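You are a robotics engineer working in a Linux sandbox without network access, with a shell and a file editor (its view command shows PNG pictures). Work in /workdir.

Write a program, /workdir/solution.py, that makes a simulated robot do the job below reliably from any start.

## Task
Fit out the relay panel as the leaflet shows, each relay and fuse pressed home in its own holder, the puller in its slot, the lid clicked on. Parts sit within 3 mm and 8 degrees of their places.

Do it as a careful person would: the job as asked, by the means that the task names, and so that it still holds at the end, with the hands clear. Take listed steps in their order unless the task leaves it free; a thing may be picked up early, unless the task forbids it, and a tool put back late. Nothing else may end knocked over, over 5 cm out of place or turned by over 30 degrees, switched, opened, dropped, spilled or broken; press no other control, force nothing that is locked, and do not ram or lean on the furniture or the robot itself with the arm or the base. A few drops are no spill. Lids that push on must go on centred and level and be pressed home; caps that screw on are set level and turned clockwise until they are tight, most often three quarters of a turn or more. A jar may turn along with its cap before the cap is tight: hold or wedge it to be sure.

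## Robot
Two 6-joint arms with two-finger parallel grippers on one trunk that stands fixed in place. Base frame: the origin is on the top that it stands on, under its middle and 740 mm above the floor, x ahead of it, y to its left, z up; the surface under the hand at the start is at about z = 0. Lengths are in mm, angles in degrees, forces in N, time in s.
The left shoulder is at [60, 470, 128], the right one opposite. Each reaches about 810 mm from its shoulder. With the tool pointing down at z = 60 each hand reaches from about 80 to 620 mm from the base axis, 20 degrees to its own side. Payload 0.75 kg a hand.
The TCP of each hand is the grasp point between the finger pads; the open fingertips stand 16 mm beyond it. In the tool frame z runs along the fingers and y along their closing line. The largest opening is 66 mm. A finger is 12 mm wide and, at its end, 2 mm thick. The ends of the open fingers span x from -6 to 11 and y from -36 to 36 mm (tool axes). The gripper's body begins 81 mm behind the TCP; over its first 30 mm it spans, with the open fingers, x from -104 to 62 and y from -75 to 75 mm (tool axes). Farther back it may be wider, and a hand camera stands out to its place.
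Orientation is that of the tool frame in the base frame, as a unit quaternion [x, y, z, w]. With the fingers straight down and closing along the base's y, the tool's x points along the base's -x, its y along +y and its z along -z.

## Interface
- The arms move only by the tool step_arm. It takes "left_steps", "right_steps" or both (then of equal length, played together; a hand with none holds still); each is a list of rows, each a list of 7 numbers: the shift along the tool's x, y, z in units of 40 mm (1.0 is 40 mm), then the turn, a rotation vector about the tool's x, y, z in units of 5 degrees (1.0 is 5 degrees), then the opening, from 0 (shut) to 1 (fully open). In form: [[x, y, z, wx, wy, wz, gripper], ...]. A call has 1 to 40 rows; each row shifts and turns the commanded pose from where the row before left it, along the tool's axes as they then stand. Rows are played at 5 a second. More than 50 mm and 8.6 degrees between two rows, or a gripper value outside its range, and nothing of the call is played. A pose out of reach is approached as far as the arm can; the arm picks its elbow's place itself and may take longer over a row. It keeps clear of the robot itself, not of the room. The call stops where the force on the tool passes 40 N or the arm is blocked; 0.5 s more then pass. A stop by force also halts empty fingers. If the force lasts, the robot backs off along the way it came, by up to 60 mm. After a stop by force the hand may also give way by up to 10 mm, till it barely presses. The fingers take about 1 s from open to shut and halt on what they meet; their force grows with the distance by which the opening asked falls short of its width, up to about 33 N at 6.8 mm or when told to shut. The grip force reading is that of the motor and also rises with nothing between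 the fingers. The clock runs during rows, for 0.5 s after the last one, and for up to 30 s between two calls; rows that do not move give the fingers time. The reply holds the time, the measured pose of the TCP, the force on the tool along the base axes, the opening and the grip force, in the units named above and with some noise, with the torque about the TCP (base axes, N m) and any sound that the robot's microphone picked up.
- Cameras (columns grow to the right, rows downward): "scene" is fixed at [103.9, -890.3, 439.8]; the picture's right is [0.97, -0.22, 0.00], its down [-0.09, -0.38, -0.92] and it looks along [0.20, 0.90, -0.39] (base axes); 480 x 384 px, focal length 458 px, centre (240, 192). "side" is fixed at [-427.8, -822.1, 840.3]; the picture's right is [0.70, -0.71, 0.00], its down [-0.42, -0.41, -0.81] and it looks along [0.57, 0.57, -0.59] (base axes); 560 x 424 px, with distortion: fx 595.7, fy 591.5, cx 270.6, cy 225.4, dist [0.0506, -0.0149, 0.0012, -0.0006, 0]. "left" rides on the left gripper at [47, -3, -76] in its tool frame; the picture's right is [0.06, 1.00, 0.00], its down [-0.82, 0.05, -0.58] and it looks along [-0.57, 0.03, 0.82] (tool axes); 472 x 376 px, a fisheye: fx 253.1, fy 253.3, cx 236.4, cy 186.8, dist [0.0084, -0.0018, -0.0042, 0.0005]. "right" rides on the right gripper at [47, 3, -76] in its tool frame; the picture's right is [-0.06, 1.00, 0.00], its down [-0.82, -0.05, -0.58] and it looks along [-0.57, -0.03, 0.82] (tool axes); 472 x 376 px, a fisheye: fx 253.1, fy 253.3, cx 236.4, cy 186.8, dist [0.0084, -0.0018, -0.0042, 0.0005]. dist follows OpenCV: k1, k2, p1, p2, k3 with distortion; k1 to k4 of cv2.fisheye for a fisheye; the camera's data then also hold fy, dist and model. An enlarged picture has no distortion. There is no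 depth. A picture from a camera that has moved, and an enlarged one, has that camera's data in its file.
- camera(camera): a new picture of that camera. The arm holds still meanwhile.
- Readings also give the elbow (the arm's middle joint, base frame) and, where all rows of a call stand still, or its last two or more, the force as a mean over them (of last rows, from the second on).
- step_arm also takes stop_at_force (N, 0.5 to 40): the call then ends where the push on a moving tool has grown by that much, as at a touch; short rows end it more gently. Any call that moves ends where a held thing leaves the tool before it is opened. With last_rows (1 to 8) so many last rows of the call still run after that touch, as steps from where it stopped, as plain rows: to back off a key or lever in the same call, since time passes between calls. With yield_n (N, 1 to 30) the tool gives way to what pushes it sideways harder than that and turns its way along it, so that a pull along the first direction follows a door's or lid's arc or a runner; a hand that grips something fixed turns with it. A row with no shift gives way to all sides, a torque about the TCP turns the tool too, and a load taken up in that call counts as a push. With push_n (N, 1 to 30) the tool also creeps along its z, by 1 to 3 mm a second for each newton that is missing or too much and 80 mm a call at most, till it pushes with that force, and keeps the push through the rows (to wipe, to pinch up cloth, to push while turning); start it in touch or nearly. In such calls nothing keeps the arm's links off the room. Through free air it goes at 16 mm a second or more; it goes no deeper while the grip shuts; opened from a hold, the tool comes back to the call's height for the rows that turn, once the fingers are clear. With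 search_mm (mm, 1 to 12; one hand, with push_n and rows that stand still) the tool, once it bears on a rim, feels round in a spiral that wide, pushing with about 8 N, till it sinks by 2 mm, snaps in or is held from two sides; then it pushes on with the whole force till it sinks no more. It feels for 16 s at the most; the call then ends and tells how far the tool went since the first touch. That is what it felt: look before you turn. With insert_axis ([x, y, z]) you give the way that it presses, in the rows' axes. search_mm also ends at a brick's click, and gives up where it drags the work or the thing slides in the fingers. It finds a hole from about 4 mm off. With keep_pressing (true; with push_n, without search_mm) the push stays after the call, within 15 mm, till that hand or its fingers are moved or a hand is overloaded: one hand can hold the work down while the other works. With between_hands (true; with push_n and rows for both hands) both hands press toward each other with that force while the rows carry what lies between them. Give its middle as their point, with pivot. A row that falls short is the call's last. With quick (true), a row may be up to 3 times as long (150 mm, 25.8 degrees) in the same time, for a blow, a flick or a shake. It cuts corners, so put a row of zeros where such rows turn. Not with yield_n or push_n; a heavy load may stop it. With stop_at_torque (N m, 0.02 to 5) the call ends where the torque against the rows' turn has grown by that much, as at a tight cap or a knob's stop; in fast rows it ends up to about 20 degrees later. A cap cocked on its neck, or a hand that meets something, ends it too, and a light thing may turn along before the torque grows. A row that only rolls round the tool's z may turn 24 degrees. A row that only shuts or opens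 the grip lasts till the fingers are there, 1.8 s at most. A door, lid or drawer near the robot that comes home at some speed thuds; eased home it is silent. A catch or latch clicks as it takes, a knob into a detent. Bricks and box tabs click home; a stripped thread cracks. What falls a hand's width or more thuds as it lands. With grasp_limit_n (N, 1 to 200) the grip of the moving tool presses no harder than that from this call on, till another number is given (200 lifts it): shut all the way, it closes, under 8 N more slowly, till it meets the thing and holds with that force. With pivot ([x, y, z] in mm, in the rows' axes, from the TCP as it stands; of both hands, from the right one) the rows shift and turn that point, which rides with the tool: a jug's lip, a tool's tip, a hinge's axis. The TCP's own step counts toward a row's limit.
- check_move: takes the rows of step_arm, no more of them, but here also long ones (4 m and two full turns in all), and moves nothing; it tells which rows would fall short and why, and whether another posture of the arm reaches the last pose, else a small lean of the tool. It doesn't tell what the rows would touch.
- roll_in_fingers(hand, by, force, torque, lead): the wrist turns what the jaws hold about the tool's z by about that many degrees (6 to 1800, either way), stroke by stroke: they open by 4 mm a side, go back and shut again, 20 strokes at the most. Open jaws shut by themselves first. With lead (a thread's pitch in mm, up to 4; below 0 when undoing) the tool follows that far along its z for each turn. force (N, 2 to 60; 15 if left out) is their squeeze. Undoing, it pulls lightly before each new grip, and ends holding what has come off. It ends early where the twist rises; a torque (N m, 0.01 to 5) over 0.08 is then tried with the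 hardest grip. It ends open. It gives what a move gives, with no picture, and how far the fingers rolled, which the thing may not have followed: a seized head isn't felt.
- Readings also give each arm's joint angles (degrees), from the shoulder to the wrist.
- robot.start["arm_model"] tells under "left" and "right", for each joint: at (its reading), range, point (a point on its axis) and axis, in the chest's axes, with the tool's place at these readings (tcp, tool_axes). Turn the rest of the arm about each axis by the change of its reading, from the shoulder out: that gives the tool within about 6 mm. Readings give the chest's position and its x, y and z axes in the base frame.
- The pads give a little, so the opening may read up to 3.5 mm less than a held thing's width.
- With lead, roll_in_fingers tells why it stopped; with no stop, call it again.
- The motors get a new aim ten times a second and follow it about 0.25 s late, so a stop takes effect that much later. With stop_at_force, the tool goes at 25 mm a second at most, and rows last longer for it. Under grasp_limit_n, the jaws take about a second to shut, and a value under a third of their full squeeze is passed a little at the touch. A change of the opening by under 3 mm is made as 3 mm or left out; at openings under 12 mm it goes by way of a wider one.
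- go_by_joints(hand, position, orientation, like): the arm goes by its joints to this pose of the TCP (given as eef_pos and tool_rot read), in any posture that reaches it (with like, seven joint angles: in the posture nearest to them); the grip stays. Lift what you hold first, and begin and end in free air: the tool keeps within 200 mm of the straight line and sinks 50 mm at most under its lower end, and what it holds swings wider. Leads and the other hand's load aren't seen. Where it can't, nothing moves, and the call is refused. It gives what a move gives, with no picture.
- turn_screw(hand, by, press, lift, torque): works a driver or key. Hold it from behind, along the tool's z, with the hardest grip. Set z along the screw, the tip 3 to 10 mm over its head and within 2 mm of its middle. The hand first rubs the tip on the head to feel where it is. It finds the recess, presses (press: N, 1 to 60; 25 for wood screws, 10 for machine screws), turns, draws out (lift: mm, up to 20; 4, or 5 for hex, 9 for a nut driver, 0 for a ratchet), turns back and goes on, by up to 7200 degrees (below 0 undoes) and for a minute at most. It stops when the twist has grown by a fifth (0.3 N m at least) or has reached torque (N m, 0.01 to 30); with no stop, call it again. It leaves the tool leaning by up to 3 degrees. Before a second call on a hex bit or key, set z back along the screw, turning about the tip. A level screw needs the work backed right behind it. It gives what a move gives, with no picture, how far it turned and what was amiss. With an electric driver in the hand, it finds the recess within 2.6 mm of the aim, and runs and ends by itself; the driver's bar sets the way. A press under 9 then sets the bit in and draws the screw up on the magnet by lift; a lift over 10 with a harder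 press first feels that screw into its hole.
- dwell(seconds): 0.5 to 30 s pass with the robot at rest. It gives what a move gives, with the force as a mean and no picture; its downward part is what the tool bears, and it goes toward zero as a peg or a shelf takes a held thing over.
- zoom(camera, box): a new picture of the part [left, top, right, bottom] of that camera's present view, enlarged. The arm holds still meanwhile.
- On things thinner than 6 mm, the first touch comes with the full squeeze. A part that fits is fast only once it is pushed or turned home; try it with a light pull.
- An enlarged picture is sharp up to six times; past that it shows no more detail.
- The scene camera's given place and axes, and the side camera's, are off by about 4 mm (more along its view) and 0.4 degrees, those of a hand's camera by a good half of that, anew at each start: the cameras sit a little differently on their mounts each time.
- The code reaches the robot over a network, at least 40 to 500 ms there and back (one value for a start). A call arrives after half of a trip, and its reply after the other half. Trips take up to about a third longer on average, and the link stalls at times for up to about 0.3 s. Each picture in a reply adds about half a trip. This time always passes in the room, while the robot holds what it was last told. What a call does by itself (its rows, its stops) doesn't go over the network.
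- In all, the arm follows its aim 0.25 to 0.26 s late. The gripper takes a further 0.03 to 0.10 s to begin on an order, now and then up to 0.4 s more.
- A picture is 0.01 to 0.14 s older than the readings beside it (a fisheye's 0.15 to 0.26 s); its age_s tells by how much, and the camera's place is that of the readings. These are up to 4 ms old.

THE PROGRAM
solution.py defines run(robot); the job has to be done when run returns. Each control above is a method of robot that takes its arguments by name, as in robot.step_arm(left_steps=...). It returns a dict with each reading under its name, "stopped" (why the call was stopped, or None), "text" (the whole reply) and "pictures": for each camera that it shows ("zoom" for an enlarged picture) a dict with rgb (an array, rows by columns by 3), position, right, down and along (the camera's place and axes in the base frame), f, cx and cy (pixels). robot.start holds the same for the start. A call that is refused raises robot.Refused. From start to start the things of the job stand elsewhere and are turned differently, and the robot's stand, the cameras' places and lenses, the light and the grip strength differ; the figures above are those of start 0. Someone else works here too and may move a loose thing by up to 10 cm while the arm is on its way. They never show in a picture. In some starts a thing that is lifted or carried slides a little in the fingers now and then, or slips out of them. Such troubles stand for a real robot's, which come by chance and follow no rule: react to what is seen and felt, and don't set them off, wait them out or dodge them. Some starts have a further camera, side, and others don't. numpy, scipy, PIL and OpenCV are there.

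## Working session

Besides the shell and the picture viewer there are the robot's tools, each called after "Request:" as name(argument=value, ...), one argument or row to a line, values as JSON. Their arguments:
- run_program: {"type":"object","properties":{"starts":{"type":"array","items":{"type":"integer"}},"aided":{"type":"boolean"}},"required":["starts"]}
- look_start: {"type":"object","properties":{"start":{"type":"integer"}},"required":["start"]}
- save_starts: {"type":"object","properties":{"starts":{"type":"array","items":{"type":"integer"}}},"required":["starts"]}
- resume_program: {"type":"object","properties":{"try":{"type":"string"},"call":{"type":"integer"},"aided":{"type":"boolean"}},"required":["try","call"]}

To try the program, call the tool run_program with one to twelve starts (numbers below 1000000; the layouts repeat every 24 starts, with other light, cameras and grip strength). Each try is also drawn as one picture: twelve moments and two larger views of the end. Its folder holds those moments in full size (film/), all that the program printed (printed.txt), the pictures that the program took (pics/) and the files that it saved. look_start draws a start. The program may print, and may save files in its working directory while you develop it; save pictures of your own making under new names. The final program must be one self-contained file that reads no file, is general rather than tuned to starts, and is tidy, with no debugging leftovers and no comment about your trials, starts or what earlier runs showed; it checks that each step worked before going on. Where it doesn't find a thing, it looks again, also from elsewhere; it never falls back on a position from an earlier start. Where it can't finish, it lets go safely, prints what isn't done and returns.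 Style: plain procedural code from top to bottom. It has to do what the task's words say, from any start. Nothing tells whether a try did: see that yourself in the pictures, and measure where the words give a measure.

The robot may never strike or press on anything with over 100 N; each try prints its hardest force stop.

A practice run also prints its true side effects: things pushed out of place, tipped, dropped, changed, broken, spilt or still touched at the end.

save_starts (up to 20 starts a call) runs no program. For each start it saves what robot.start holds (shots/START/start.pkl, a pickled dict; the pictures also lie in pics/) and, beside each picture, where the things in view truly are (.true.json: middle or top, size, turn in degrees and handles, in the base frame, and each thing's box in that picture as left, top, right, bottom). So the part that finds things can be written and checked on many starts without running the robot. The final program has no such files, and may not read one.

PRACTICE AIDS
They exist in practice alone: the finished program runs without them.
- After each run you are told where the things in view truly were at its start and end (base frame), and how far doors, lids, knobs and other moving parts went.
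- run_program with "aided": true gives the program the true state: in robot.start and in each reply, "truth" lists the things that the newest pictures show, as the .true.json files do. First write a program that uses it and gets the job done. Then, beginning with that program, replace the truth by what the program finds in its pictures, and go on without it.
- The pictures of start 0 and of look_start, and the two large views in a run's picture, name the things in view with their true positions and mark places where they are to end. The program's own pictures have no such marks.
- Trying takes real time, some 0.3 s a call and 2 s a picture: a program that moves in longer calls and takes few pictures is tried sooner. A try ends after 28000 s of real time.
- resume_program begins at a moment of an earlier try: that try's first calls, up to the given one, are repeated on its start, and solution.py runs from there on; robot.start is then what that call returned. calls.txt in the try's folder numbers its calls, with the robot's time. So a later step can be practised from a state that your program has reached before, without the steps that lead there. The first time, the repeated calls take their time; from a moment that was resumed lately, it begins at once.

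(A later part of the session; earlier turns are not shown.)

Request:
run_program(
  starts=[145,147,150,151,153,155,158,159,161,162,164,166],
)

```text
start 145: the program ran to its end; ended at 2831 s after 2101 calls; force stops 0; side effects: none; picture: runs/049_start145/film.png
truly, at the start (base frame, mm): fuse puller middle [277.0, 267.0, 22.0], turned -91.0 degrees; black relay middle [240.0, -76.0, 24.0], turned -146.0 degrees; yellow relay middle [235.0, -381.0, 14.0], turned -82.0 degrees; grey relay middle [360.0, -115.0, 14.0], turned 22.0 degrees; small brown relay middle [155.0, -21.0, 8.0], turned 31.0 degrees; small blue relay middle [456.0, 10.0, 8.0], turned 142.0 degrees; large blue fuse middle [76.0, -112.0, 4.0], turned 168.0 degrees; large orange fuse middle [163.0, 52.0, 4.0], turned -4.0 degrees; large red fuse middle [452.0, -153.0, 4.0], turned 159.0 degrees; large green fuse middle [387.0, -284.0, 4.0], turned 2.0 degrees; small orange fuse middle [132.0, 196.0, 3.0], turned -172.0 degrees; small red fuse middle [106.0, 263.0, 3.0], turned -56.0 degrees; small blue fuse middle [162.0, 133.0, 3.0], turned -150.0 degrees; small yellow fuse middle [227.0, 338.0, 3.0], turned 142.0 degrees; small red fuse middle [183.0, 259.0, 3.0], turned 59.0 degrees; small green fuse middle [395.0, 12.0, 3.0], turned -174.0 degrees
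truly, at the end (base frame, mm): fuse puller middle [291.0, -24.0, 38.0], turned -90.0 degrees; black relay middle [333.0, 154.0, 42.0], turned -90.0 degrees; yellow relay middle [333.0, 107.0, 42.0], turned -90.0 degrees; grey relay middle [333.0, 60.0, 42.0], turned -90.0 degrees; small brown relay middle [333.0, 19.0, 42.0], turned -180.0 degrees; small blue relay middle [333.0, -18.0, 42.0], turned -180.0 degrees; large blue fuse middle [291.0, 152.0, 39.0], turned 90.0 degrees; large orange fuse middle [291.0, 106.0, 38.0], turned -90.0 degrees; large red fuse middle [291.0, 60.0, 39.0], turned -90.0 degrees; large green fuse middle [291.0, 14.0, 39.0], turned 90.0 degrees; small orange fuse middle [256.0, 162.0, 37.0], turned 0.0 degrees; small red fuse middle [256.0, 70.0, 37.0], turned 0.0 degrees; small blue fuse middle [256.0, 1.0, 37.0], turned 0.0 degrees; small yellow fuse middle [256.0, 93.0, 37.0], turned 0.0 degrees; small red fuse middle [256.0, 139.0, 37.0], turned 0.0 degrees; small white fuse middle [256.0, 24.0, 37.0], turned 0.0 degrees
The small green fuse slipped from the fingers.
The panel is fitted out and closed.

start 147: the program ran to its end; ended at 2619 s after 1796 calls; force stops 0; side effects: none; picture: runs/049_start147/film.png
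truly, at the start (base frame, mm): fuse puller middle [288.0, 249.0, 22.0], turned -83.0 degrees; black relay middle [438.0, -85.0, 14.0], turned 7.0 degrees; yellow relay middle [404.0, -244.0, 14.0], turned -152.0 degrees; grey relay middle [121.0, -255.0, 14.0], turned -12.0 degrees; small brown relay middle [463.0, -212.0, 8.0], turned -73.0 degrees; small blue relay middle [139.0, -330.0, 8.0], turned -116.0 degrees; large blue fuse middle [368.0, -118.0, 4.0], turned 131.0 degrees; large orange fuse middle [175.0, 20.0, 4.0], turned 81.0 degrees; large red fuse middle [149.0, -134.0, 4.0], turned 146.0 degrees; large green fuse middle [335.0, -321.0, 4.0], turned -11.0 degrees; small orange fuse middle [34.0, 236.0, 3.0], turned 103.0 degrees; small red fuse middle [443.0, 112.0, 3.0], turned -32.0 degrees; small blue fuse middle [107.0, 163.0, 3.0], turned -81.0 degrees; small yellow fuse middle [100.0, 239.0, 3.0], turned 119.0 degrees; small red fuse middle [161.0, 130.0, 3.0], turned 94.0 degrees; small green fuse middle [446.0, 51.0, 3.0], turned -82.0 degrees
truly, at the end (base frame, mm): fuse puller middle [291.0, -24.0, 38.0], turned 90.0 degrees; black relay middle [333.0, 154.0, 42.0], turned -90.0 degrees; yellow relay middle [333.0, 107.0, 42.0], turned -90.0 degrees; grey relay middle [333.0, 60.0, 42.0], turned -90.0 degrees; small brown relay middle [333.0, 19.0, 42.0], turned 180.0 degrees; small blue relay middle [333.0, -18.0, 42.0], turned 180.0 degrees; large blue fuse middle [291.0, 152.0, 39.0], turned 90.0 degrees; large orange fuse middle [291.0, 106.0, 39.0], turned -90.0 degrees; large red fuse middle [291.0, 60.0, 39.0], turned -90.0 degrees; large green fuse middle [291.0, 14.0, 38.0], turned 90.0 degrees; small orange fuse middle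 [256.0, 162.0, 37.0], turned 0.0 degrees; small red fuse middle [255.0, 139.0, 37.0], turned 0.0 degrees; small blue fuse middle [256.0, 1.0, 38.0], turned 0.0 degrees; small yellow fuse middle [255.0, 93.0, 37.0], turned 0.0 degrees; small red fuse middle [256.0, 70.0, 38.0], turned 0.0 degrees; small green fuse middle [256.0, 47.0, 37.0], turned 0.0 degrees
The panel is fitted out and closed.

start 150: the program ran to its end; ended at 2439 s after 1728 calls; force stops 0; side effects: none; picture: runs/049_start150/film.png
truly, at the start (base frame, mm): fuse puller middle [253.0, 269.0, 22.0], turned -90.0 degrees; black relay middle [410.0, -87.0, 14.0], turned -24.0 degrees; yellow relay middle [442.0, -232.0, 14.0], turned -86.0 degrees; grey relay middle [361.0, -144.0, 14.0], turned 113.0 degrees; small brown relay middle [414.0, -174.0, 8.0], turned 99.0 degrees; small blue relay middle [94.0, 46.0, 8.0], turned -69.0 degrees; large blue fuse middle [409.0, -321.0, 4.0], turned 23.0 degrees; large orange fuse middle [420.0, 62.0, 4.0], turned 82.0 degrees; large red fuse middle [388.0, -429.0, 4.0], turned 140.0 degrees; large green fuse middle [123.0, 129.0, 4.0], turned -53.0 degrees; small orange fuse middle [181.0, 89.0, 3.0], turned 28.0 degrees; small red fuse middle [215.0, 138.0, 5.0], turned -89.0 degrees; small blue fuse middle [200.0, 233.0, 3.0], turned 108.0 degrees; small yellow fuse middle [56.0, 150.0, 3.0], turned 155.0 degrees; small red fuse middle [416.0, 119.0, 3.0], turned -159.0 degrees; small green fuse middle [462.0, 271.0, 3.0], turned -156.0 degrees
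truly, at the end (base frame, mm): fuse puller middle [291.0, -24.0, 38.0], turned -90.0 degrees; black relay middle [333.0, 154.0, 42.0], turned -90.0 degrees; yellow relay middle [333.0, 107.0, 42.0], turned -90.0 degrees; grey relay middle [333.0, 60.0, 42.0], turned -90.0 degrees; small brown relay middle [333.0, 19.0, 42.0], turned -180.0 degrees; small blue relay middle [333.0, -18.0, 42.0], turned 0.0 degrees; large blue fuse middle [291.0, 152.0, 38.0], turned -90.0 degrees; large orange fuse middle [291.0, 106.0, 38.0], turned -90.0 degrees; large red fuse middle [291.0, 61.0, 39.0], turned -90.0 degrees; large green fuse middle [291.0, 14.0, 39.0], turned -90.0 degrees; small orange fuse middle [255.0, 162.0, 38.0], turned 0.0 degrees; small red fuse middle [256.0, 139.0, 37.0], turned 0.0 degrees; small blue fuse middle [256.0, 1.0, 38.0], turned 0.0 degrees; small yellow fuse middle [256.0, 93.0, 37.0], turned 0.0 degrees; small red fuse middle [256.0, 70.0, 37.0], turned 0.0 degrees; small green fuse middle [256.0, 47.0, 37.0], turned 0.0 degrees
The panel is fitted out and closed.

start 151: the program ran to its end; ended at 2311 s after 1639 calls; force stops 0; side effects: none; picture: runs/049_start151/film.png
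truly, at the start (base frame, mm): fuse puller middle [229.0, 89.0, 22.0], turned -89.0 degrees; black relay middle [203.0, -8.0, 14.0], turned 134.0 degrees; yellow relay middle [395.0, -465.0, 14.0], turned 96.0 degrees; grey relay middle [433.0, -141.0, 14.0], turned -1.0 degrees; small brown relay middle [62.0, -311.0, 8.0], turned 72.0 degrees; small blue relay middle [142.0, -284.0, 8.0], turned -84.0 degrees; large blue fuse middle [299.0, -218.0, 10.0], turned -152.0 degrees; large orange fuse middle [100.0, -208.0, 4.0], turned -148.0 degrees; large red fuse middle [166.0, -213.0, 4.0], turned 22.0 degrees; large green fuse middle [200.0, -311.0, 4.0], turned -116.0 degrees; small orange fuse middle [369.0, 73.0, 3.0], turned -110.0 degrees; small red fuse middle [125.0, -20.0, 3.0], turned 141.0 degrees; small blue fuse middle [177.0, 240.0, 3.0], turned 92.0 degrees; small yellow fuse middle [294.0, 367.0, 3.0], turned 51.0 degrees; small red fuse middle [76.0, -4.0, 3.0], turned -165.0 degrees; small green fuse middle [434.0, -47.0, 3.0], turned -119.0 degrees
truly, at the end (base frame, mm): fuse puller middle [291.0, -174.0, 38.0], turned -90.0 degrees; black relay middle [333.0, 4.0, 42.0], turned -90.0 degrees; yellow relay middle [333.0, -44.0, 42.0], turned -90.0 degrees; grey relay middle [333.0, -90.0, 42.0], turned -90.0 degrees; small brown relay middle [333.0, -131.0, 42.0], turned -180.0 degrees; small blue relay middle [333.0, -168.0, 42.0], turned 180.0 degrees; large blue fuse middle [291.0, 2.0, 39.0], turned -90.0 degrees; large orange fuse middle [291.0, -44.0, 39.0], turned -90.0 degrees; large red fuse middle [291.0, -90.0, 39.0], turned -90.0 degrees; large green fuse middle [291.0, -136.0, 39.0], turned -90.0 degrees; small orange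 fuse middle [255.0, 12.0, 37.0], turned 0.0 degrees; small red fuse middle [256.0, -80.0, 37.0], turned 0.0 degrees; small blue fuse middle [256.0, -34.0, 37.0], turned 0.0 degrees; small yellow fuse middle [256.0, -57.0, 38.0], turned 0.0 degrees; small red fuse middle [256.0, -11.0, 37.0], turned 0.0 degrees; small green fuse middle [255.0, -103.0, 37.0], turned 180.0 degrees
The panel is fitted out and closed.

start 153: the program ran to its end; ended at 2643 s after 1682 calls; force stops 0; side effects: none; picture: runs/049_start153/film.png
truly, at the start (base frame, mm): fuse puller middle [253.0, 278.0, 22.0], turned -96.0 degrees; black relay middle [412.0, 139.0, 14.0], turned -109.0 degrees; yellow relay middle [136.0, -229.0, 14.0], turned -164.0 degrees; grey relay middle [415.0, -42.0, 14.0], turned -138.0 degrees; small brown relay middle [429.0, -249.0, 8.0], turned -57.0 degrees; small blue relay middle [343.0, -80.0, 13.0], turned -28.0 degrees; large blue fuse middle [517.0, -268.0, 4.0], turned 51.0 degrees; large orange fuse middle [166.0, -56.0, 4.0], turned 67.0 degrees; large red fuse middle [225.0, -72.0, 13.0], turned -155.0 degrees; large green fuse middle [351.0, -388.0, 4.0], turned -86.0 degrees; small orange fuse middle [190.0, 407.0, 3.0], turned -7.0 degrees; small red fuse middle [115.0, 141.0, 3.0], turned -66.0 degrees; small blue fuse middle [182.0, 17.0, 3.0], turned -1.0 degrees; small yellow fuse middle [152.0, 76.0, 3.0], turned -60.0 degrees; small red fuse middle [197.0, 95.0, 3.0], turned 60.0 degrees; small green fuse middle [85.0, 293.0, 3.0], turned 4.0 degrees
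truly, at the end (base frame, mm): fuse puller middle [291.0, -24.0, 38.0], turned 90.0 degrees; black relay middle [333.0, 154.0, 42.0], turned 90.0 degrees; yellow relay middle [333.0, 107.0, 42.0], turned -90.0 degrees; grey relay middle [333.0, 60.0, 42.0], turned -90.0 degrees; small brown relay middle [333.0, 19.0, 43.0], turned 180.0 degrees; small blue relay middle [333.0, -18.0, 42.0], turned -180.0 degrees; large blue fuse middle [291.0, 152.0, 39.0], turned 90.0 degrees; large orange fuse middle [291.0, 106.0, 39.0], turned -90.0 degrees; large red fuse middle [291.0, 60.0, 39.0], turned 90.0 degrees; large green fuse middle [291.0, 14.0, 39.0], turned -90.0 degrees; small orange fuse middle [256.0, 162.0, 37.0], turned 0.0 degrees; small red fuse middle [256.0, 139.0, 37.0], turned 0.0 degrees; small blue fuse middle [256.0, 1.0, 38.0], turned 0.0 degrees; small yellow fuse middle [255.0, 93.0, 37.0], turned 0.0 degrees; small red fuse middle [256.0, 70.0, 37.0], turned 0.0 degrees; small green fuse middle [256.0, 47.0, 37.0], turned 0.0 degrees
The panel is fitted out and closed.

start 155: the program ran to its end; ended at 2471 s after 1747 calls; force stops 0; side effects: none; picture: runs/049_start155/film.png
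truly, at the start (base frame, mm): fuse puller middle [253.0, 169.0, 22.0], turned -90.0 degrees; black relay middle [381.0, -495.0, 14.0], turned 7.0 degrees; yellow relay middle [393.0, -407.0, 14.0], turned -65.0 degrees; grey relay middle [412.0, -166.0, 14.0], turned -84.0 degrees; small brown relay middle [465.0, -438.0, 8.0], turned -114.0 degrees; small blue relay middle [173.0, -113.0, 8.0], turned -68.0 degrees; large blue fuse middle [163.0, -197.0, 4.0], turned -53.0 degrees; large orange fuse middle [169.0, -322.0, 4.0], turned -167.0 degrees; large red fuse middle [393.0, -242.0, 4.0], turned 2.0 degrees; large green fuse middle [188.0, -405.0, 4.0], turned -170.0 degrees; small orange fuse middle [426.0, -31.0, 3.0], turned -3.0 degrees; small red fuse middle [181.0, 46.0, 3.0], turned 58.0 degrees; small blue fuse middle [109.0, 279.0, 3.0], turned -70.0 degrees; small yellow fuse middle [389.0, 23.0, 3.0], turned 97.0 degrees; small red fuse middle [95.0, 120.0, 3.0], turned -80.0 degrees; small green fuse middle [251.0, 109.0, 9.0], turned -73.0 degrees
truly, at the end (base frame, mm): fuse puller middle [291.0, -124.0, 38.0], turned -89.0 degrees; black relay middle [333.0, 54.0, 42.0], turned -90.0 degrees; yellow relay middle [333.0, 7.0, 42.0], turned -90.0 degrees; grey relay middle [333.0, -40.0, 42.0], turned -90.0 degrees; small brown relay middle [333.0, -81.0, 42.0], turned 180.0 degrees; small blue relay middle [333.0, -118.0, 42.0], turned 180.0 degrees; large blue fuse middle [291.0, 52.0, 38.0], turned -90.0 degrees; large orange fuse middle [291.0, 6.0, 39.0], turned -90.0 degrees; large red fuse middle [291.0, -40.0, 39.0], turned -90.0 degrees; large green fuse middle [291.0, -87.0, 39.0], turned -90.0 degrees; small orange fuse middle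 [256.0, 62.0, 37.0], turned 180.0 degrees; small red fuse middle [256.0, 39.0, 37.0], turned 0.0 degrees; small blue fuse middle [256.0, -99.0, 37.0], turned 0.0 degrees; small yellow fuse middle [256.0, -7.0, 37.0], turned 0.0 degrees; small red fuse middle [256.0, -30.0, 37.0], turned 0.0 degrees; small green fuse middle [256.0, -53.0, 37.0], turned 0.0 degrees
The panel is fitted out and closed.

start 158: the program ran to its end; ended at 2904 s after 1747 calls; force stops 0; side effects: none; picture: runs/049_start158/film.png
truly, at the start (base frame, mm): fuse puller middle [253.0, 169.0, 22.0], turned -90.0 degrees; black relay middle [358.0, -379.0, 14.0], turned 0.0 degrees; yellow relay middle [240.0, -496.0, 14.0], turned 161.0 degrees; grey relay middle [399.0, -318.0, 14.0], turned 80.0 degrees; small brown relay middle [426.0, -260.0, 8.0], turned -63.0 degrees; small blue relay middle [105.0, -158.0, 8.0], turned -65.0 degrees; large blue fuse middle [381.0, -450.0, 4.0], turned -63.0 degrees; large orange fuse middle [405.0, -47.0, 4.0], turned 13.0 degrees; large red fuse middle [413.0, -172.0, 4.0], turned -116.0 degrees; large green fuse middle [137.0, -51.0, 4.0], turned -159.0 degrees; small orange fuse middle [378.0, 302.0, 3.0], turned -21.0 degrees; small red fuse middle [102.0, 300.0, 3.0], turned 162.0 degrees; small blue fuse middle [180.0, 176.0, 3.0], turned 75.0 degrees; small yellow fuse middle [60.0, 231.0, 3.0], turned -17.0 degrees; small red fuse middle [177.0, -121.0, 3.0], turned -66.0 degrees; small green fuse middle [429.0, 38.0, 3.0], turned -156.0 degrees
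truly, at the end (base frame, mm): fuse puller middle [291.0, -124.0, 38.0], turned -90.0 degrees; black relay middle [333.0, 54.0, 42.0], turned -90.0 degrees; yellow relay middle [333.0, 7.0, 42.0], turned -90.0 degrees; grey relay middle [333.0, -40.0, 42.0], turned -90.0 degrees; small brown relay middle [333.0, -81.0, 42.0], turned -180.0 degrees; small blue relay middle [333.0, -118.0, 42.0], turned -180.0 degrees; large blue fuse middle [291.0, 53.0, 39.0], turned -90.0 degrees; large orange fuse middle [291.0, 5.0, 39.0], turned -90.0 degrees; large red fuse middle [291.0, -40.0, 38.0], turned -90.0 degrees; large green fuse middle [291.0, -86.0, 39.0], turned -90.0 degrees; small orange fuse middle [256.0, 62.0, 38.0], turned 0.0 degrees; small red fuse middle [256.0, -30.0, 38.0], turned 0.0 degrees; small blue fuse middle [256.0, 16.0, 37.0], turned 0.0 degrees; small yellow fuse middle [256.0, -7.0, 37.0], turned 0.0 degrees; small red fuse middle [256.0, 39.0, 37.0], turned -180.0 degrees; small green fuse middle [256.0, -53.0, 37.0], turned 0.0 degrees
The panel is fitted out and closed.

start 159: the program ran to its end; ended at 2877 s after 1761 calls; force stops 0; side effects: none; picture: runs/049_start159/film.png
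truly, at the start (base frame, mm): fuse puller middle [123.0, 134.0, 22.0], turned -121.0 degrees; black relay middle [102.0, -114.0, 14.0], turned 20.0 degrees; yellow relay middle [457.0, -181.0, 14.0], turned 69.0 degrees; grey relay middle [458.0, -2.0, 14.0], turned 161.0 degrees; small brown relay middle [314.0, -490.0, 8.0], turned 131.0 degrees; small blue relay middle [418.0, -446.0, 8.0], turned 44.0 degrees; large blue fuse middle [190.0, -287.0, 4.0], turned -116.0 degrees; large orange fuse middle [370.0, -388.0, 4.0], turned -137.0 degrees; large red fuse middle [357.0, -217.0, 4.0], turned 102.0 degrees; large green fuse middle [406.0, -310.0, 4.0], turned 124.0 degrees; small orange fuse middle [630.0, 115.0, 3.0], turned -166.0 degrees; small red fuse middle [312.0, 362.0, 3.0], turned 45.0 degrees; small blue fuse middle [346.0, -173.0, 10.0], turned 109.0 degrees; small yellow fuse middle [381.0, -29.0, 5.0], turned -168.0 degrees; small red fuse middle [168.0, -26.0, 3.0], turned -70.0 degrees; small green fuse middle [180.0, -144.0, 3.0], turned 11.0 degrees
truly, at the end (base frame, mm): fuse puller middle [291.0, -124.0, 38.0], turned -90.0 degrees; black relay middle [333.0, 54.0, 42.0], turned -90.0 degrees; yellow relay middle [333.0, 7.0, 42.0], turned -90.0 degrees; grey relay middle [333.0, -40.0, 42.0], turned 90.0 degrees; small brown relay middle [333.0, -81.0, 42.0], turned -180.0 degrees; small blue relay middle [333.0, -118.0, 42.0], turned -180.0 degrees; large blue fuse middle [291.0, 52.0, 39.0], turned -90.0 degrees; large orange fuse middle [291.0, 6.0, 38.0], turned 90.0 degrees; large red fuse middle [291.0, -40.0, 38.0], turned -90.0 degrees; large green fuse middle [291.0, -86.0, 39.0], turned -90.0 degrees; small orange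 fuse middle [256.0, 62.0, 37.0], turned 0.0 degrees; small red fuse middle [256.0, -30.0, 37.0], turned 0.0 degrees; small blue fuse middle [255.0, -99.0, 37.0], turned 180.0 degrees; small yellow fuse middle [256.0, -7.0, 37.0], turned -180.0 degrees; small red fuse middle [256.0, 39.0, 37.0], turned -180.0 degrees; small green fuse middle [256.0, -53.0, 37.0], turned 180.0 degrees
The large red fuse slipped from the fingers.
The panel is fitted out and closed.

start 161: the program ran to its end; ended at 2415 s after 1655 calls; force stops 0; side effects: none; picture: runs/049_start161/film.png
truly, at the start (base frame, mm): fuse puller middle [203.0, 219.0, 22.0], turned -90.0 degrees; black relay middle [308.0, -285.0, 14.0], turned -166.0 degrees; yellow relay middle [360.0, -231.0, 14.0], turned 23.0 degrees; grey relay middle [371.0, 14.0, 14.0], turned -85.0 degrees; small brown relay middle [142.0, -133.0, 8.0], turned -88.0 degrees; small blue relay middle [371.0, -102.0, 8.0], turned -88.0 degrees; large blue fuse middle [377.0, -397.0, 4.0], turned -57.0 degrees; large orange fuse middle [54.0, -197.0, 4.0], turned 106.0 degrees; large red fuse middle [161.0, -255.0, 4.0], turned 170.0 degrees; large green fuse middle [257.0, -116.0, 10.0], turned -43.0 degrees; small orange fuse middle [-8.0, 105.0, 3.0], turned 56.0 degrees; small red fuse middle [212.0, 162.0, 9.0], turned -143.0 degrees; small blue fuse middle [350.0, 335.0, 3.0], turned 99.0 degrees; small yellow fuse middle [41.0, 171.0, 3.0], turned 91.0 degrees; small red fuse middle [14.0, 276.0, 3.0], turned -86.0 degrees; small green fuse middle [114.0, 20.0, 3.0], turned -179.0 degrees
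truly, at the end (base frame, mm): fuse puller middle [241.0, -74.0, 38.0], turned -91.0 degrees; black relay middle [283.0, 104.0, 42.0], turned -90.0 degrees; yellow relay middle [283.0, 57.0, 42.0], turned -90.0 degrees; grey relay middle [283.0, 10.0, 42.0], turned -90.0 degrees; small brown relay middle [283.0, -31.0, 42.0], turned -180.0 degrees; small blue relay middle [283.0, -68.0, 42.0], turned -180.0 degrees; large blue fuse middle [241.0, 102.0, 39.0], turned -90.0 degrees; large orange fuse middle [241.0, 56.0, 38.0], turned -90.0 degrees; large red fuse middle [241.0, 10.0, 39.0], turned -90.0 degrees; large green fuse middle [241.0, -36.0, 39.0], turned -90.0 degrees; small orange fuse middle [206.0, 112.0, 37.0], turned 0.0 degrees; small red fuse middle [206.0, 20.0, 37.0], turned 0.0 degrees; small blue fuse middle [206.0, -49.0, 37.0], turned 0.0 degrees; small yellow fuse middle [206.0, 43.0, 37.0], turned 0.0 degrees; small red fuse middle [206.0, 89.0, 37.0], turned 0.0 degrees; small green fuse middle [206.0, -3.0, 37.0], turned 0.0 degrees
The panel is fitted out and closed.

start 162: the program ran to its end; ended at 2776 s after 1879 calls; force stops 0; side effects: none; picture: runs/049_start162/film.png
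truly, at the start (base frame, mm): fuse puller middle [251.0, 160.0, 22.0], turned -90.0 degrees; black relay middle [423.0, -175.0, 14.0], turned -116.0 degrees; yellow relay middle [31.0, -168.0, 14.0], turned -37.0 degrees; grey relay middle [453.0, -69.0, 14.0], turned -127.0 degrees; small brown relay middle [264.0, -449.0, 8.0], turned -128.0 degrees; small blue relay middle [248.0, -509.0, 8.0], turned 2.0 degrees; large blue fuse middle [311.0, -168.0, 10.0], turned 35.0 degrees; large orange fuse middle [361.0, -291.0, 4.0], turned 34.0 degrees; large red fuse middle [376.0, -442.0, 4.0], turned -3.0 degrees; large green fuse middle [205.0, -352.0, 4.0], turned 167.0 degrees; small orange fuse middle [439.0, -13.0, 3.0], turned 160.0 degrees; small red fuse middle [163.0, -35.0, 3.0], turned 33.0 degrees; small blue fuse middle [401.0, -122.0, 3.0], turned -153.0 degrees; small yellow fuse middle [64.0, 224.0, 3.0], turned -72.0 degrees; small red fuse middle [331.0, 295.0, 3.0], turned -56.0 degrees; small green fuse middle [198.0, 258.0, 3.0], turned 28.0 degrees
truly, at the end (base frame, mm): fuse puller middle [291.0, -124.0, 38.0], turned -90.0 degrees; black relay middle [333.0, 54.0, 42.0], turned -90.0 degrees; yellow relay middle [333.0, 7.0, 42.0], turned -90.0 degrees; grey relay middle [333.0, -40.0, 42.0], turned -90.0 degrees; small brown relay middle [333.0, -81.0, 42.0], turned 180.0 degrees; small blue relay middle [333.0, -118.0, 42.0], turned -180.0 degrees; large blue fuse middle [291.0, 52.0, 38.0], turned -90.0 degrees; large orange fuse middle [291.0, 6.0, 38.0], turned -90.0 degrees; large red fuse middle [291.0, -40.0, 39.0], turned -90.0 degrees; large green fuse middle [291.0, -87.0, 39.0], turned -90.0 degrees; small orange fuse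 middle [256.0, 62.0, 37.0], turned 180.0 degrees; small red fuse middle [256.0, -30.0, 37.0], turned -180.0 degrees; small blue fuse middle [256.0, -99.0, 37.0], turned 180.0 degrees; small yellow fuse middle [256.0, -7.0, 37.0], turned 0.0 degrees; small red fuse middle [256.0, 39.0, 37.0], turned 0.0 degrees; small green fuse middle [256.0, -53.0, 37.0], turned 0.0 degrees
The panel is fitted out and closed.

start 164: the program ran to its end; ended at 2471 s after 1859 calls; force stops 0; side effects: none; picture: runs/049_start164/film.png
truly, at the start (base frame, mm): fuse puller middle [253.0, 269.0, 22.0], turned -90.0 degrees; black relay middle [184.0, 66.0, 14.0], turned 165.0 degrees; yellow relay middle [360.0, -170.0, 14.0], turned 149.0 degrees; grey relay middle [410.0, 75.0, 14.0], turned 104.0 degrees; small brown relay middle [320.0, -312.0, 8.0], turned 149.0 degrees; small blue relay middle [84.0, -193.0, 8.0], turned 21.0 degrees; large blue fuse middle [378.0, -50.0, 8.0], turned -50.0 degrees; large orange fuse middle [270.0, 212.0, 10.0], turned -96.0 degrees; large red fuse middle [408.0, -308.0, 4.0], turned 89.0 degrees; large green fuse middle [181.0, -106.0, 4.0], turned 168.0 degrees; small orange fuse middle [163.0, 377.0, 3.0], turned -120.0 degrees; small red fuse middle [327.0, 208.0, 9.0], turned -49.0 degrees; small blue fuse middle [123.0, -24.0, 3.0], turned -169.0 degrees; small yellow fuse middle [209.0, 168.0, 3.0], turned -175.0 degrees; small red fuse middle [379.0, 259.0, 3.0], turned 108.0 degrees; small green fuse middle [198.0, 427.0, 3.0], turned 61.0 degrees
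truly, at the end (base frame, mm): fuse puller middle [291.0, -24.0, 38.0], turned -90.0 degrees; black relay middle [333.0, 154.0, 42.0], turned 90.0 degrees; yellow relay middle [333.0, 107.0, 42.0], turned -90.0 degrees; grey relay middle [333.0, 60.0, 42.0], turned 90.0 degrees; small brown relay middle [333.0, 19.0, 42.0], turned -180.0 degrees; small blue relay middle [333.0, -18.0, 42.0], turned 180.0 degrees; large blue fuse middle [291.0, 152.0, 38.0], turned 90.0 degrees; large orange fuse middle [291.0, 106.0, 39.0], turned -90.0 degrees; large red fuse middle [291.0, 60.0, 39.0], turned -90.0 degrees; large green fuse middle [291.0, 14.0, 39.0], turned -90.0 degrees; small orange fuse middle [256.0, 162.0, 37.0], turned 0.0 degrees; small red fuse middle [256.0, 70.0, 37.0], turned 0.0 degrees; small blue fuse middle [256.0, 116.0, 37.0], turned 180.0 degrees; small yellow fuse middle [256.0, 93.0, 37.0], turned 0.0 degrees; small red fuse middle [255.0, 139.0, 37.0], turned 0.0 degrees; small green fuse middle [256.0, 47.0, 37.0], turned 0.0 degrees
The panel is fitted out and closed.

start 166: the program ran to its end; ended at 2776 s after 1823 calls; force stops 0; side effects: none; picture: runs/049_start166/film.png
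truly, at the start (base frame, mm): fuse puller middle [248.0, 228.0, 22.0], turned -79.0 degrees; black relay middle [352.0, -464.0, 14.0], turned 134.0 degrees; yellow relay middle [382.0, -151.0, 14.0], turned -112.0 degrees; grey relay middle [364.0, -254.0, 14.0], turned 146.0 degrees; small brown relay middle [423.0, -214.0, 8.0], turned -10.0 degrees; small blue relay middle [142.0, -319.0, 8.0], turned 82.0 degrees; large blue fuse middle [115.0, -81.0, 4.0], turned 18.0 degrees; large orange fuse middle [211.0, -26.0, 8.0], turned -170.0 degrees; large red fuse middle [121.0, -222.0, 4.0], turned 146.0 degrees; large green fuse middle [414.0, 24.0, 4.0], turned 90.0 degrees; small orange fuse middle [398.0, 195.0, 3.0], turned -77.0 degrees; small red fuse middle [328.0, 159.0, 9.0], turned -76.0 degrees; small blue fuse middle [285.0, 174.0, 6.0], turned 98.0 degrees; small yellow fuse middle [214.0, 136.0, 5.0], turned -99.0 degrees; small red fuse middle [497.0, 236.0, 3.0], turned 2.0 degrees; small green fuse middle [357.0, 246.0, 3.0], turned 19.0 degrees
truly, at the end (base frame, mm): fuse puller middle [291.0, -74.0, 38.0], turned 90.0 degrees; black relay middle [333.0, 104.0, 42.0], turned -90.0 degrees; yellow relay middle [333.0, 57.0, 42.0], turned -90.0 degrees; grey relay middle [333.0, 10.0, 42.0], turned -90.0 degrees; small brown relay middle [333.0, -31.0, 42.0], turned -180.0 degrees; small blue relay middle [333.0, -68.0, 42.0], turned -180.0 degrees; large blue fuse middle [291.0, 102.0, 39.0], turned 90.0 degrees; large orange fuse middle [291.0, 56.0, 38.0], turned 90.0 degrees; large red fuse middle [291.0, 10.0, 39.0], turned 90.0 degrees; large green fuse middle [291.0, -36.0, 39.0], turned -90.0 degrees; small orange fuse middle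 [256.0, 112.0, 37.0], turned 0.0 degrees; small red fuse middle [255.0, 20.0, 37.0], turned 0.0 degrees; small blue fuse middle [256.0, -49.0, 37.0], turned 0.0 degrees; small yellow fuse middle [256.0, 43.0, 37.0], turned 0.0 degrees; small red fuse middle [256.0, 89.0, 37.0], turned 0.0 degrees; small green fuse middle [256.0, -3.0, 38.0], turned 0.0 degrees
The large orange fuse slipped from the fingers.
The panel is fitted out and closed.
```

```bash
cmp /workdir/solution.py /workdir/dev/final_c.py && echo same; cd /workdir/dev; cat q22.py; python3 q22.py 049; ls -la /tmp/b.png; wc -l /workdir/solution.py
```

```text
same
from m1 import *
# plan view of the panel through the lid, from the pictures taken while the lid hovers; and the last film frame
run=sys.argv[1]; tiles=[]
for d in sorted(glob.glob(f'/workdir/runs/{run}_start*')):
    r=d.split('/')[-1]
    fs=sorted(glob.glob(d+'/film/*.png')); im=cv2.imread(fs[-1])[:,70:570]; tiles.append(cv2.putText(cv2.resize(im,(400,320),interpolation=cv2.INTER_AREA),r[4:],(4,16),0,.55,(0,0,255),2))
cv2.imwrite('/tmp/b.png',np.vstack([np.hstack(tiles[i:i+4]) for i in range(0,12,4)]))
-rw-r--r-- 1 agent agent 1870631 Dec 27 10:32 /tmp/b.png
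2164 /workdir/solution.py
```

View /tmp/b.png

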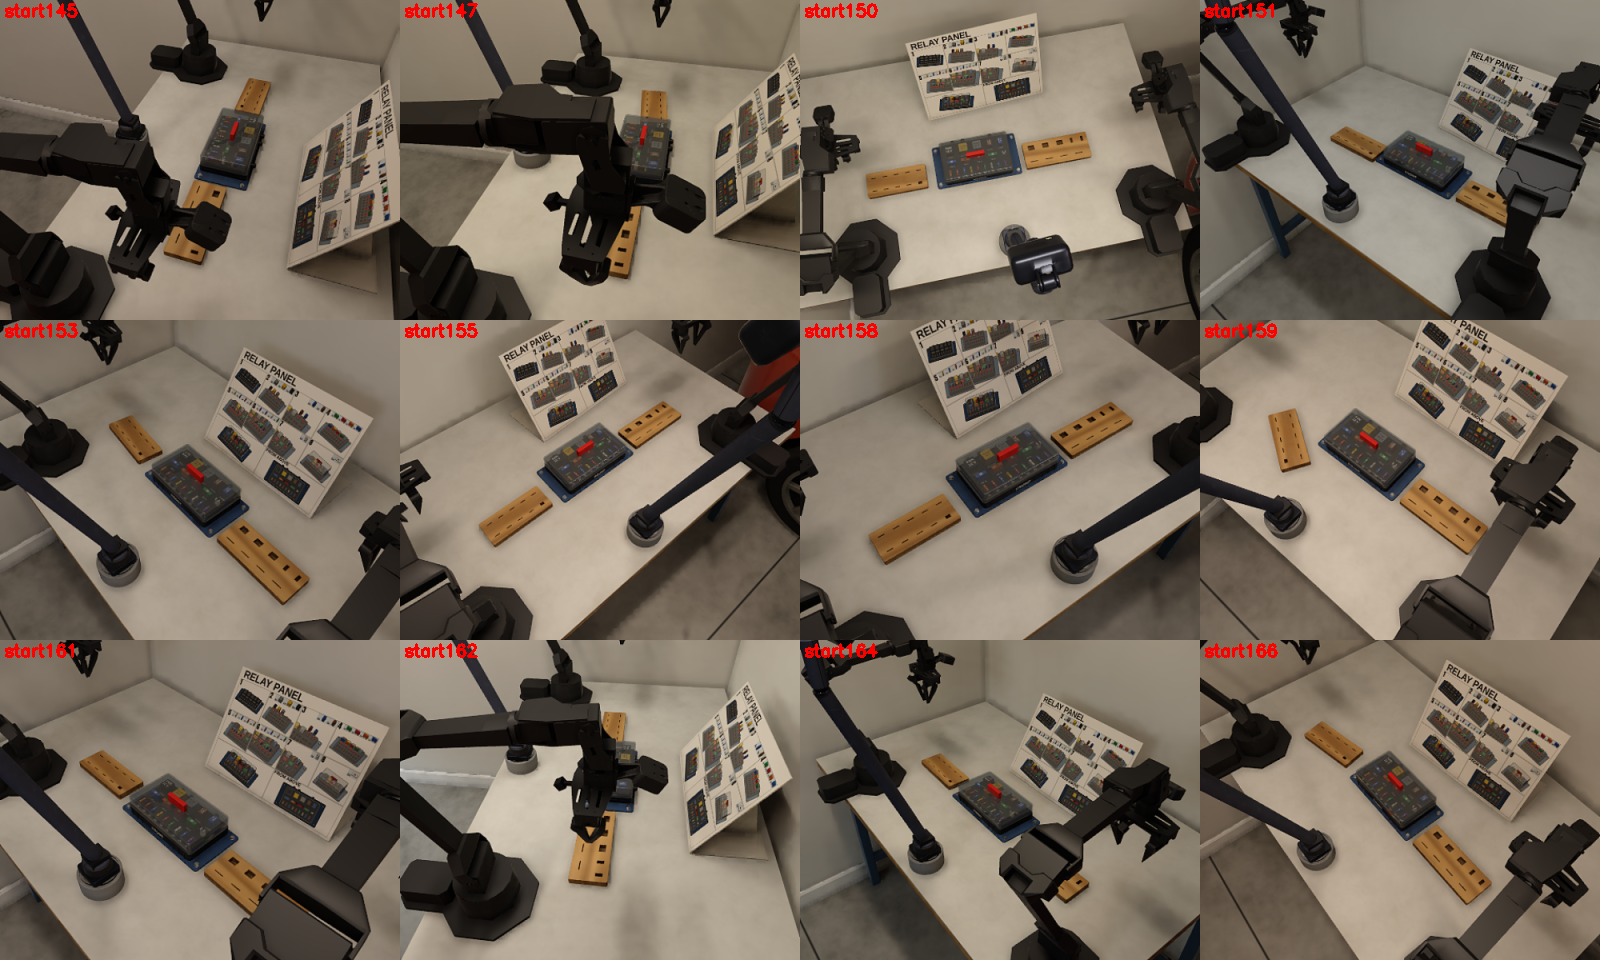

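```bash
cd /workdir/runs; ls -d 049_start*; for d in 049_start*; do echo "== $d"; cat $d/printed.txt | tail -8; done; ls 049_start145
```

```text
049_start145
049_start147
049_start150
049_start151
049_start153
049_start155
049_start158
049_start159
049_start161
049_start162
049_start164
049_start166
== 049_start145
The small green fuse slipped from the fingers.
The panel is fitted out and closed.
== 049_start147
The panel is fitted out and closed.
== 049_start150
The panel is fitted out and closed.
== 049_start151
The panel is fitted out and closed.
== 049_start153
The panel is fitted out and closed.
== 049_start155
The panel is fitted out and closed.
== 049_start158
The panel is fitted out and closed.
== 049_start159
The large red fuse slipped from the fingers.
The panel is fitted out and closed.
== 049_start161
The panel is fitted out and closed.
== 049_start162
The panel is fitted out and closed.
== 049_start164
The panel is fitted out and closed.
== 049_start166
The large orange fuse slipped from the fingers.
The panel is fitted out and closed.
calls.txt
film
film.png
pics
printed.txt
solution.py
```

View /workdir/runs/049_start159/film.png

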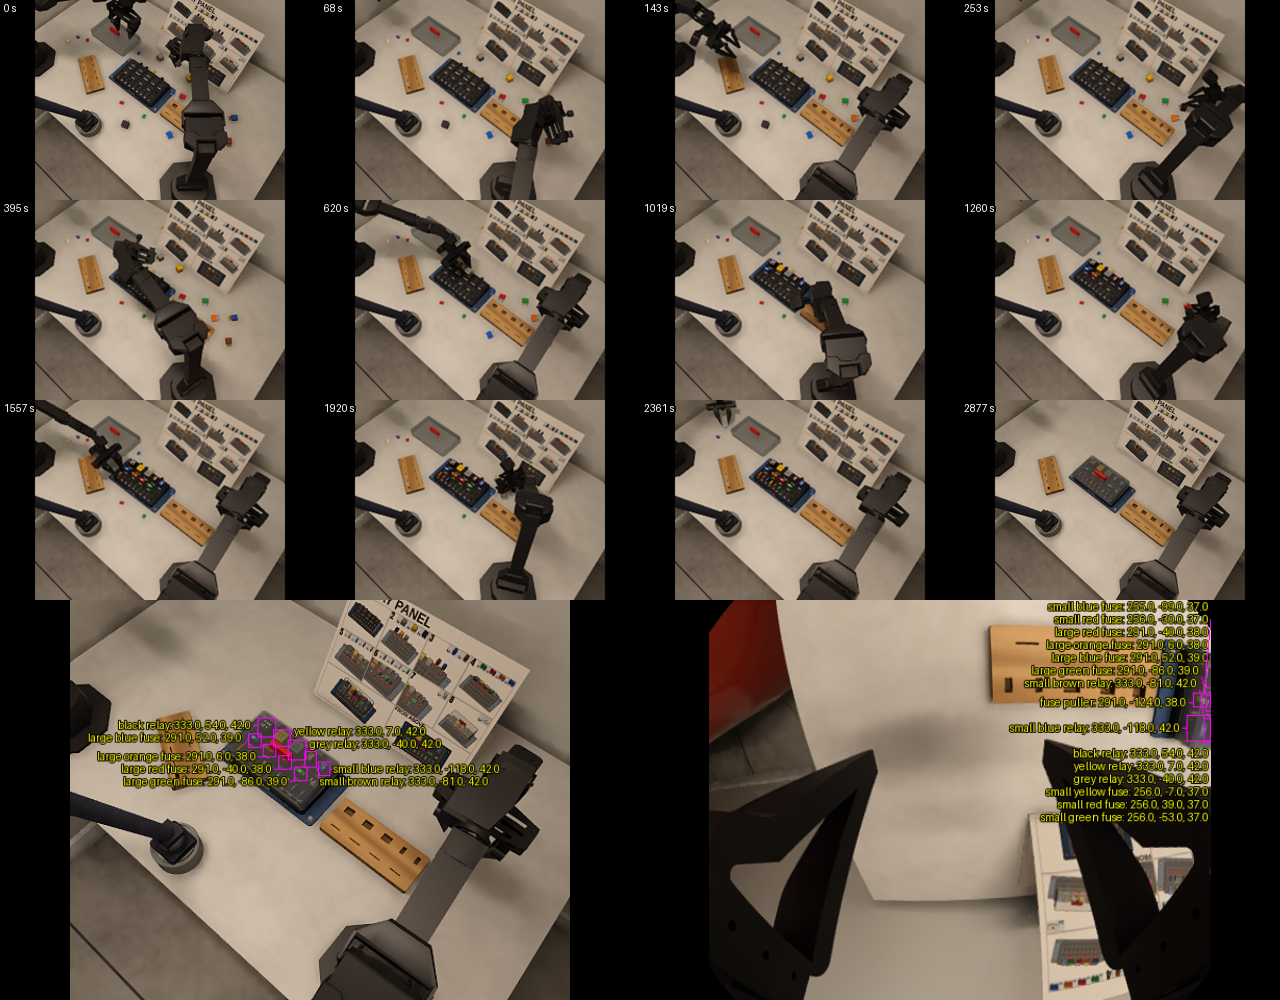

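View /workdir/runs/049_start162/film.png

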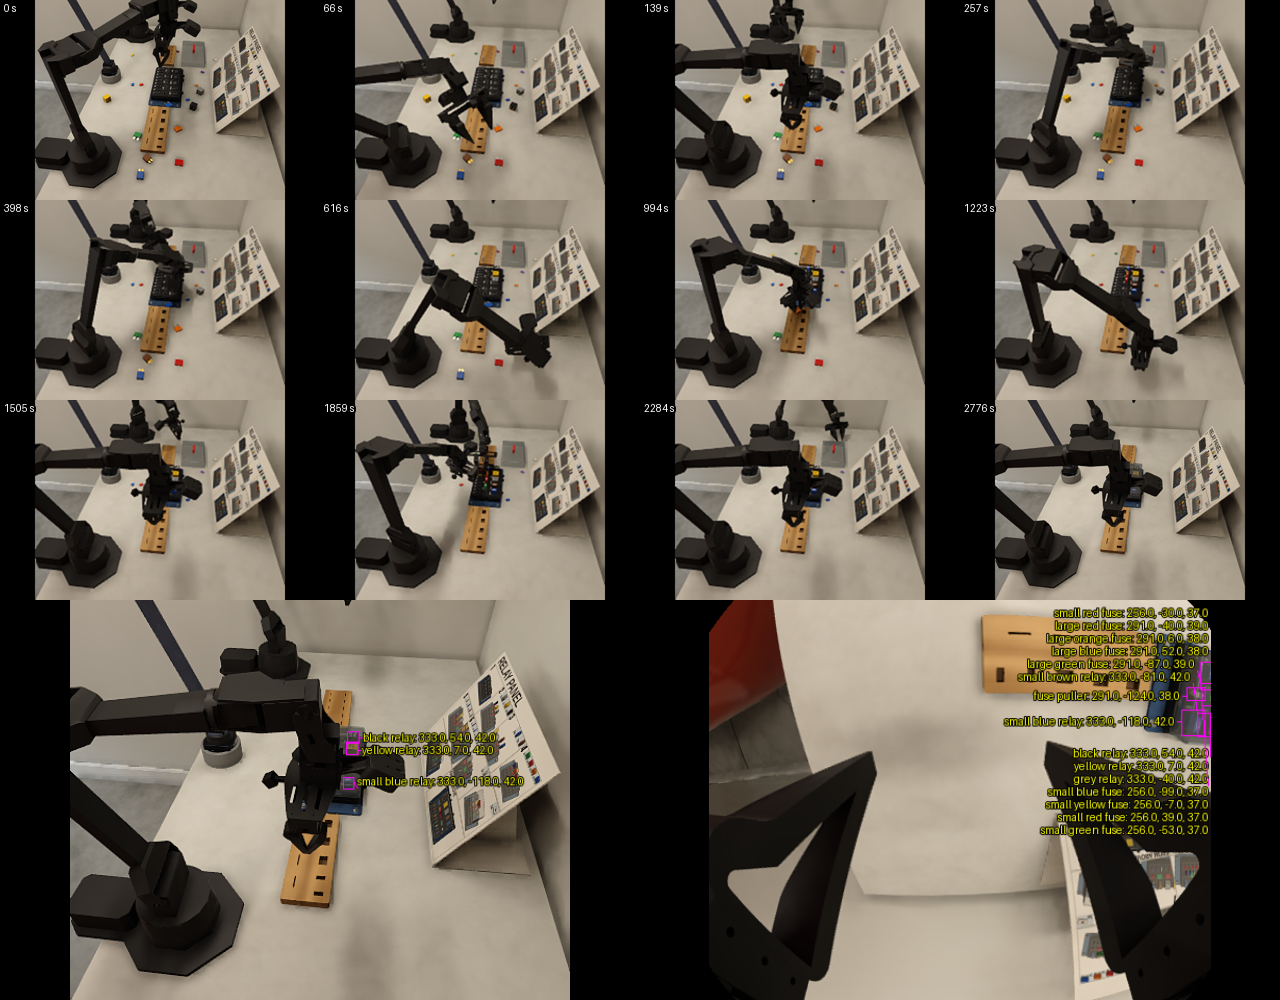

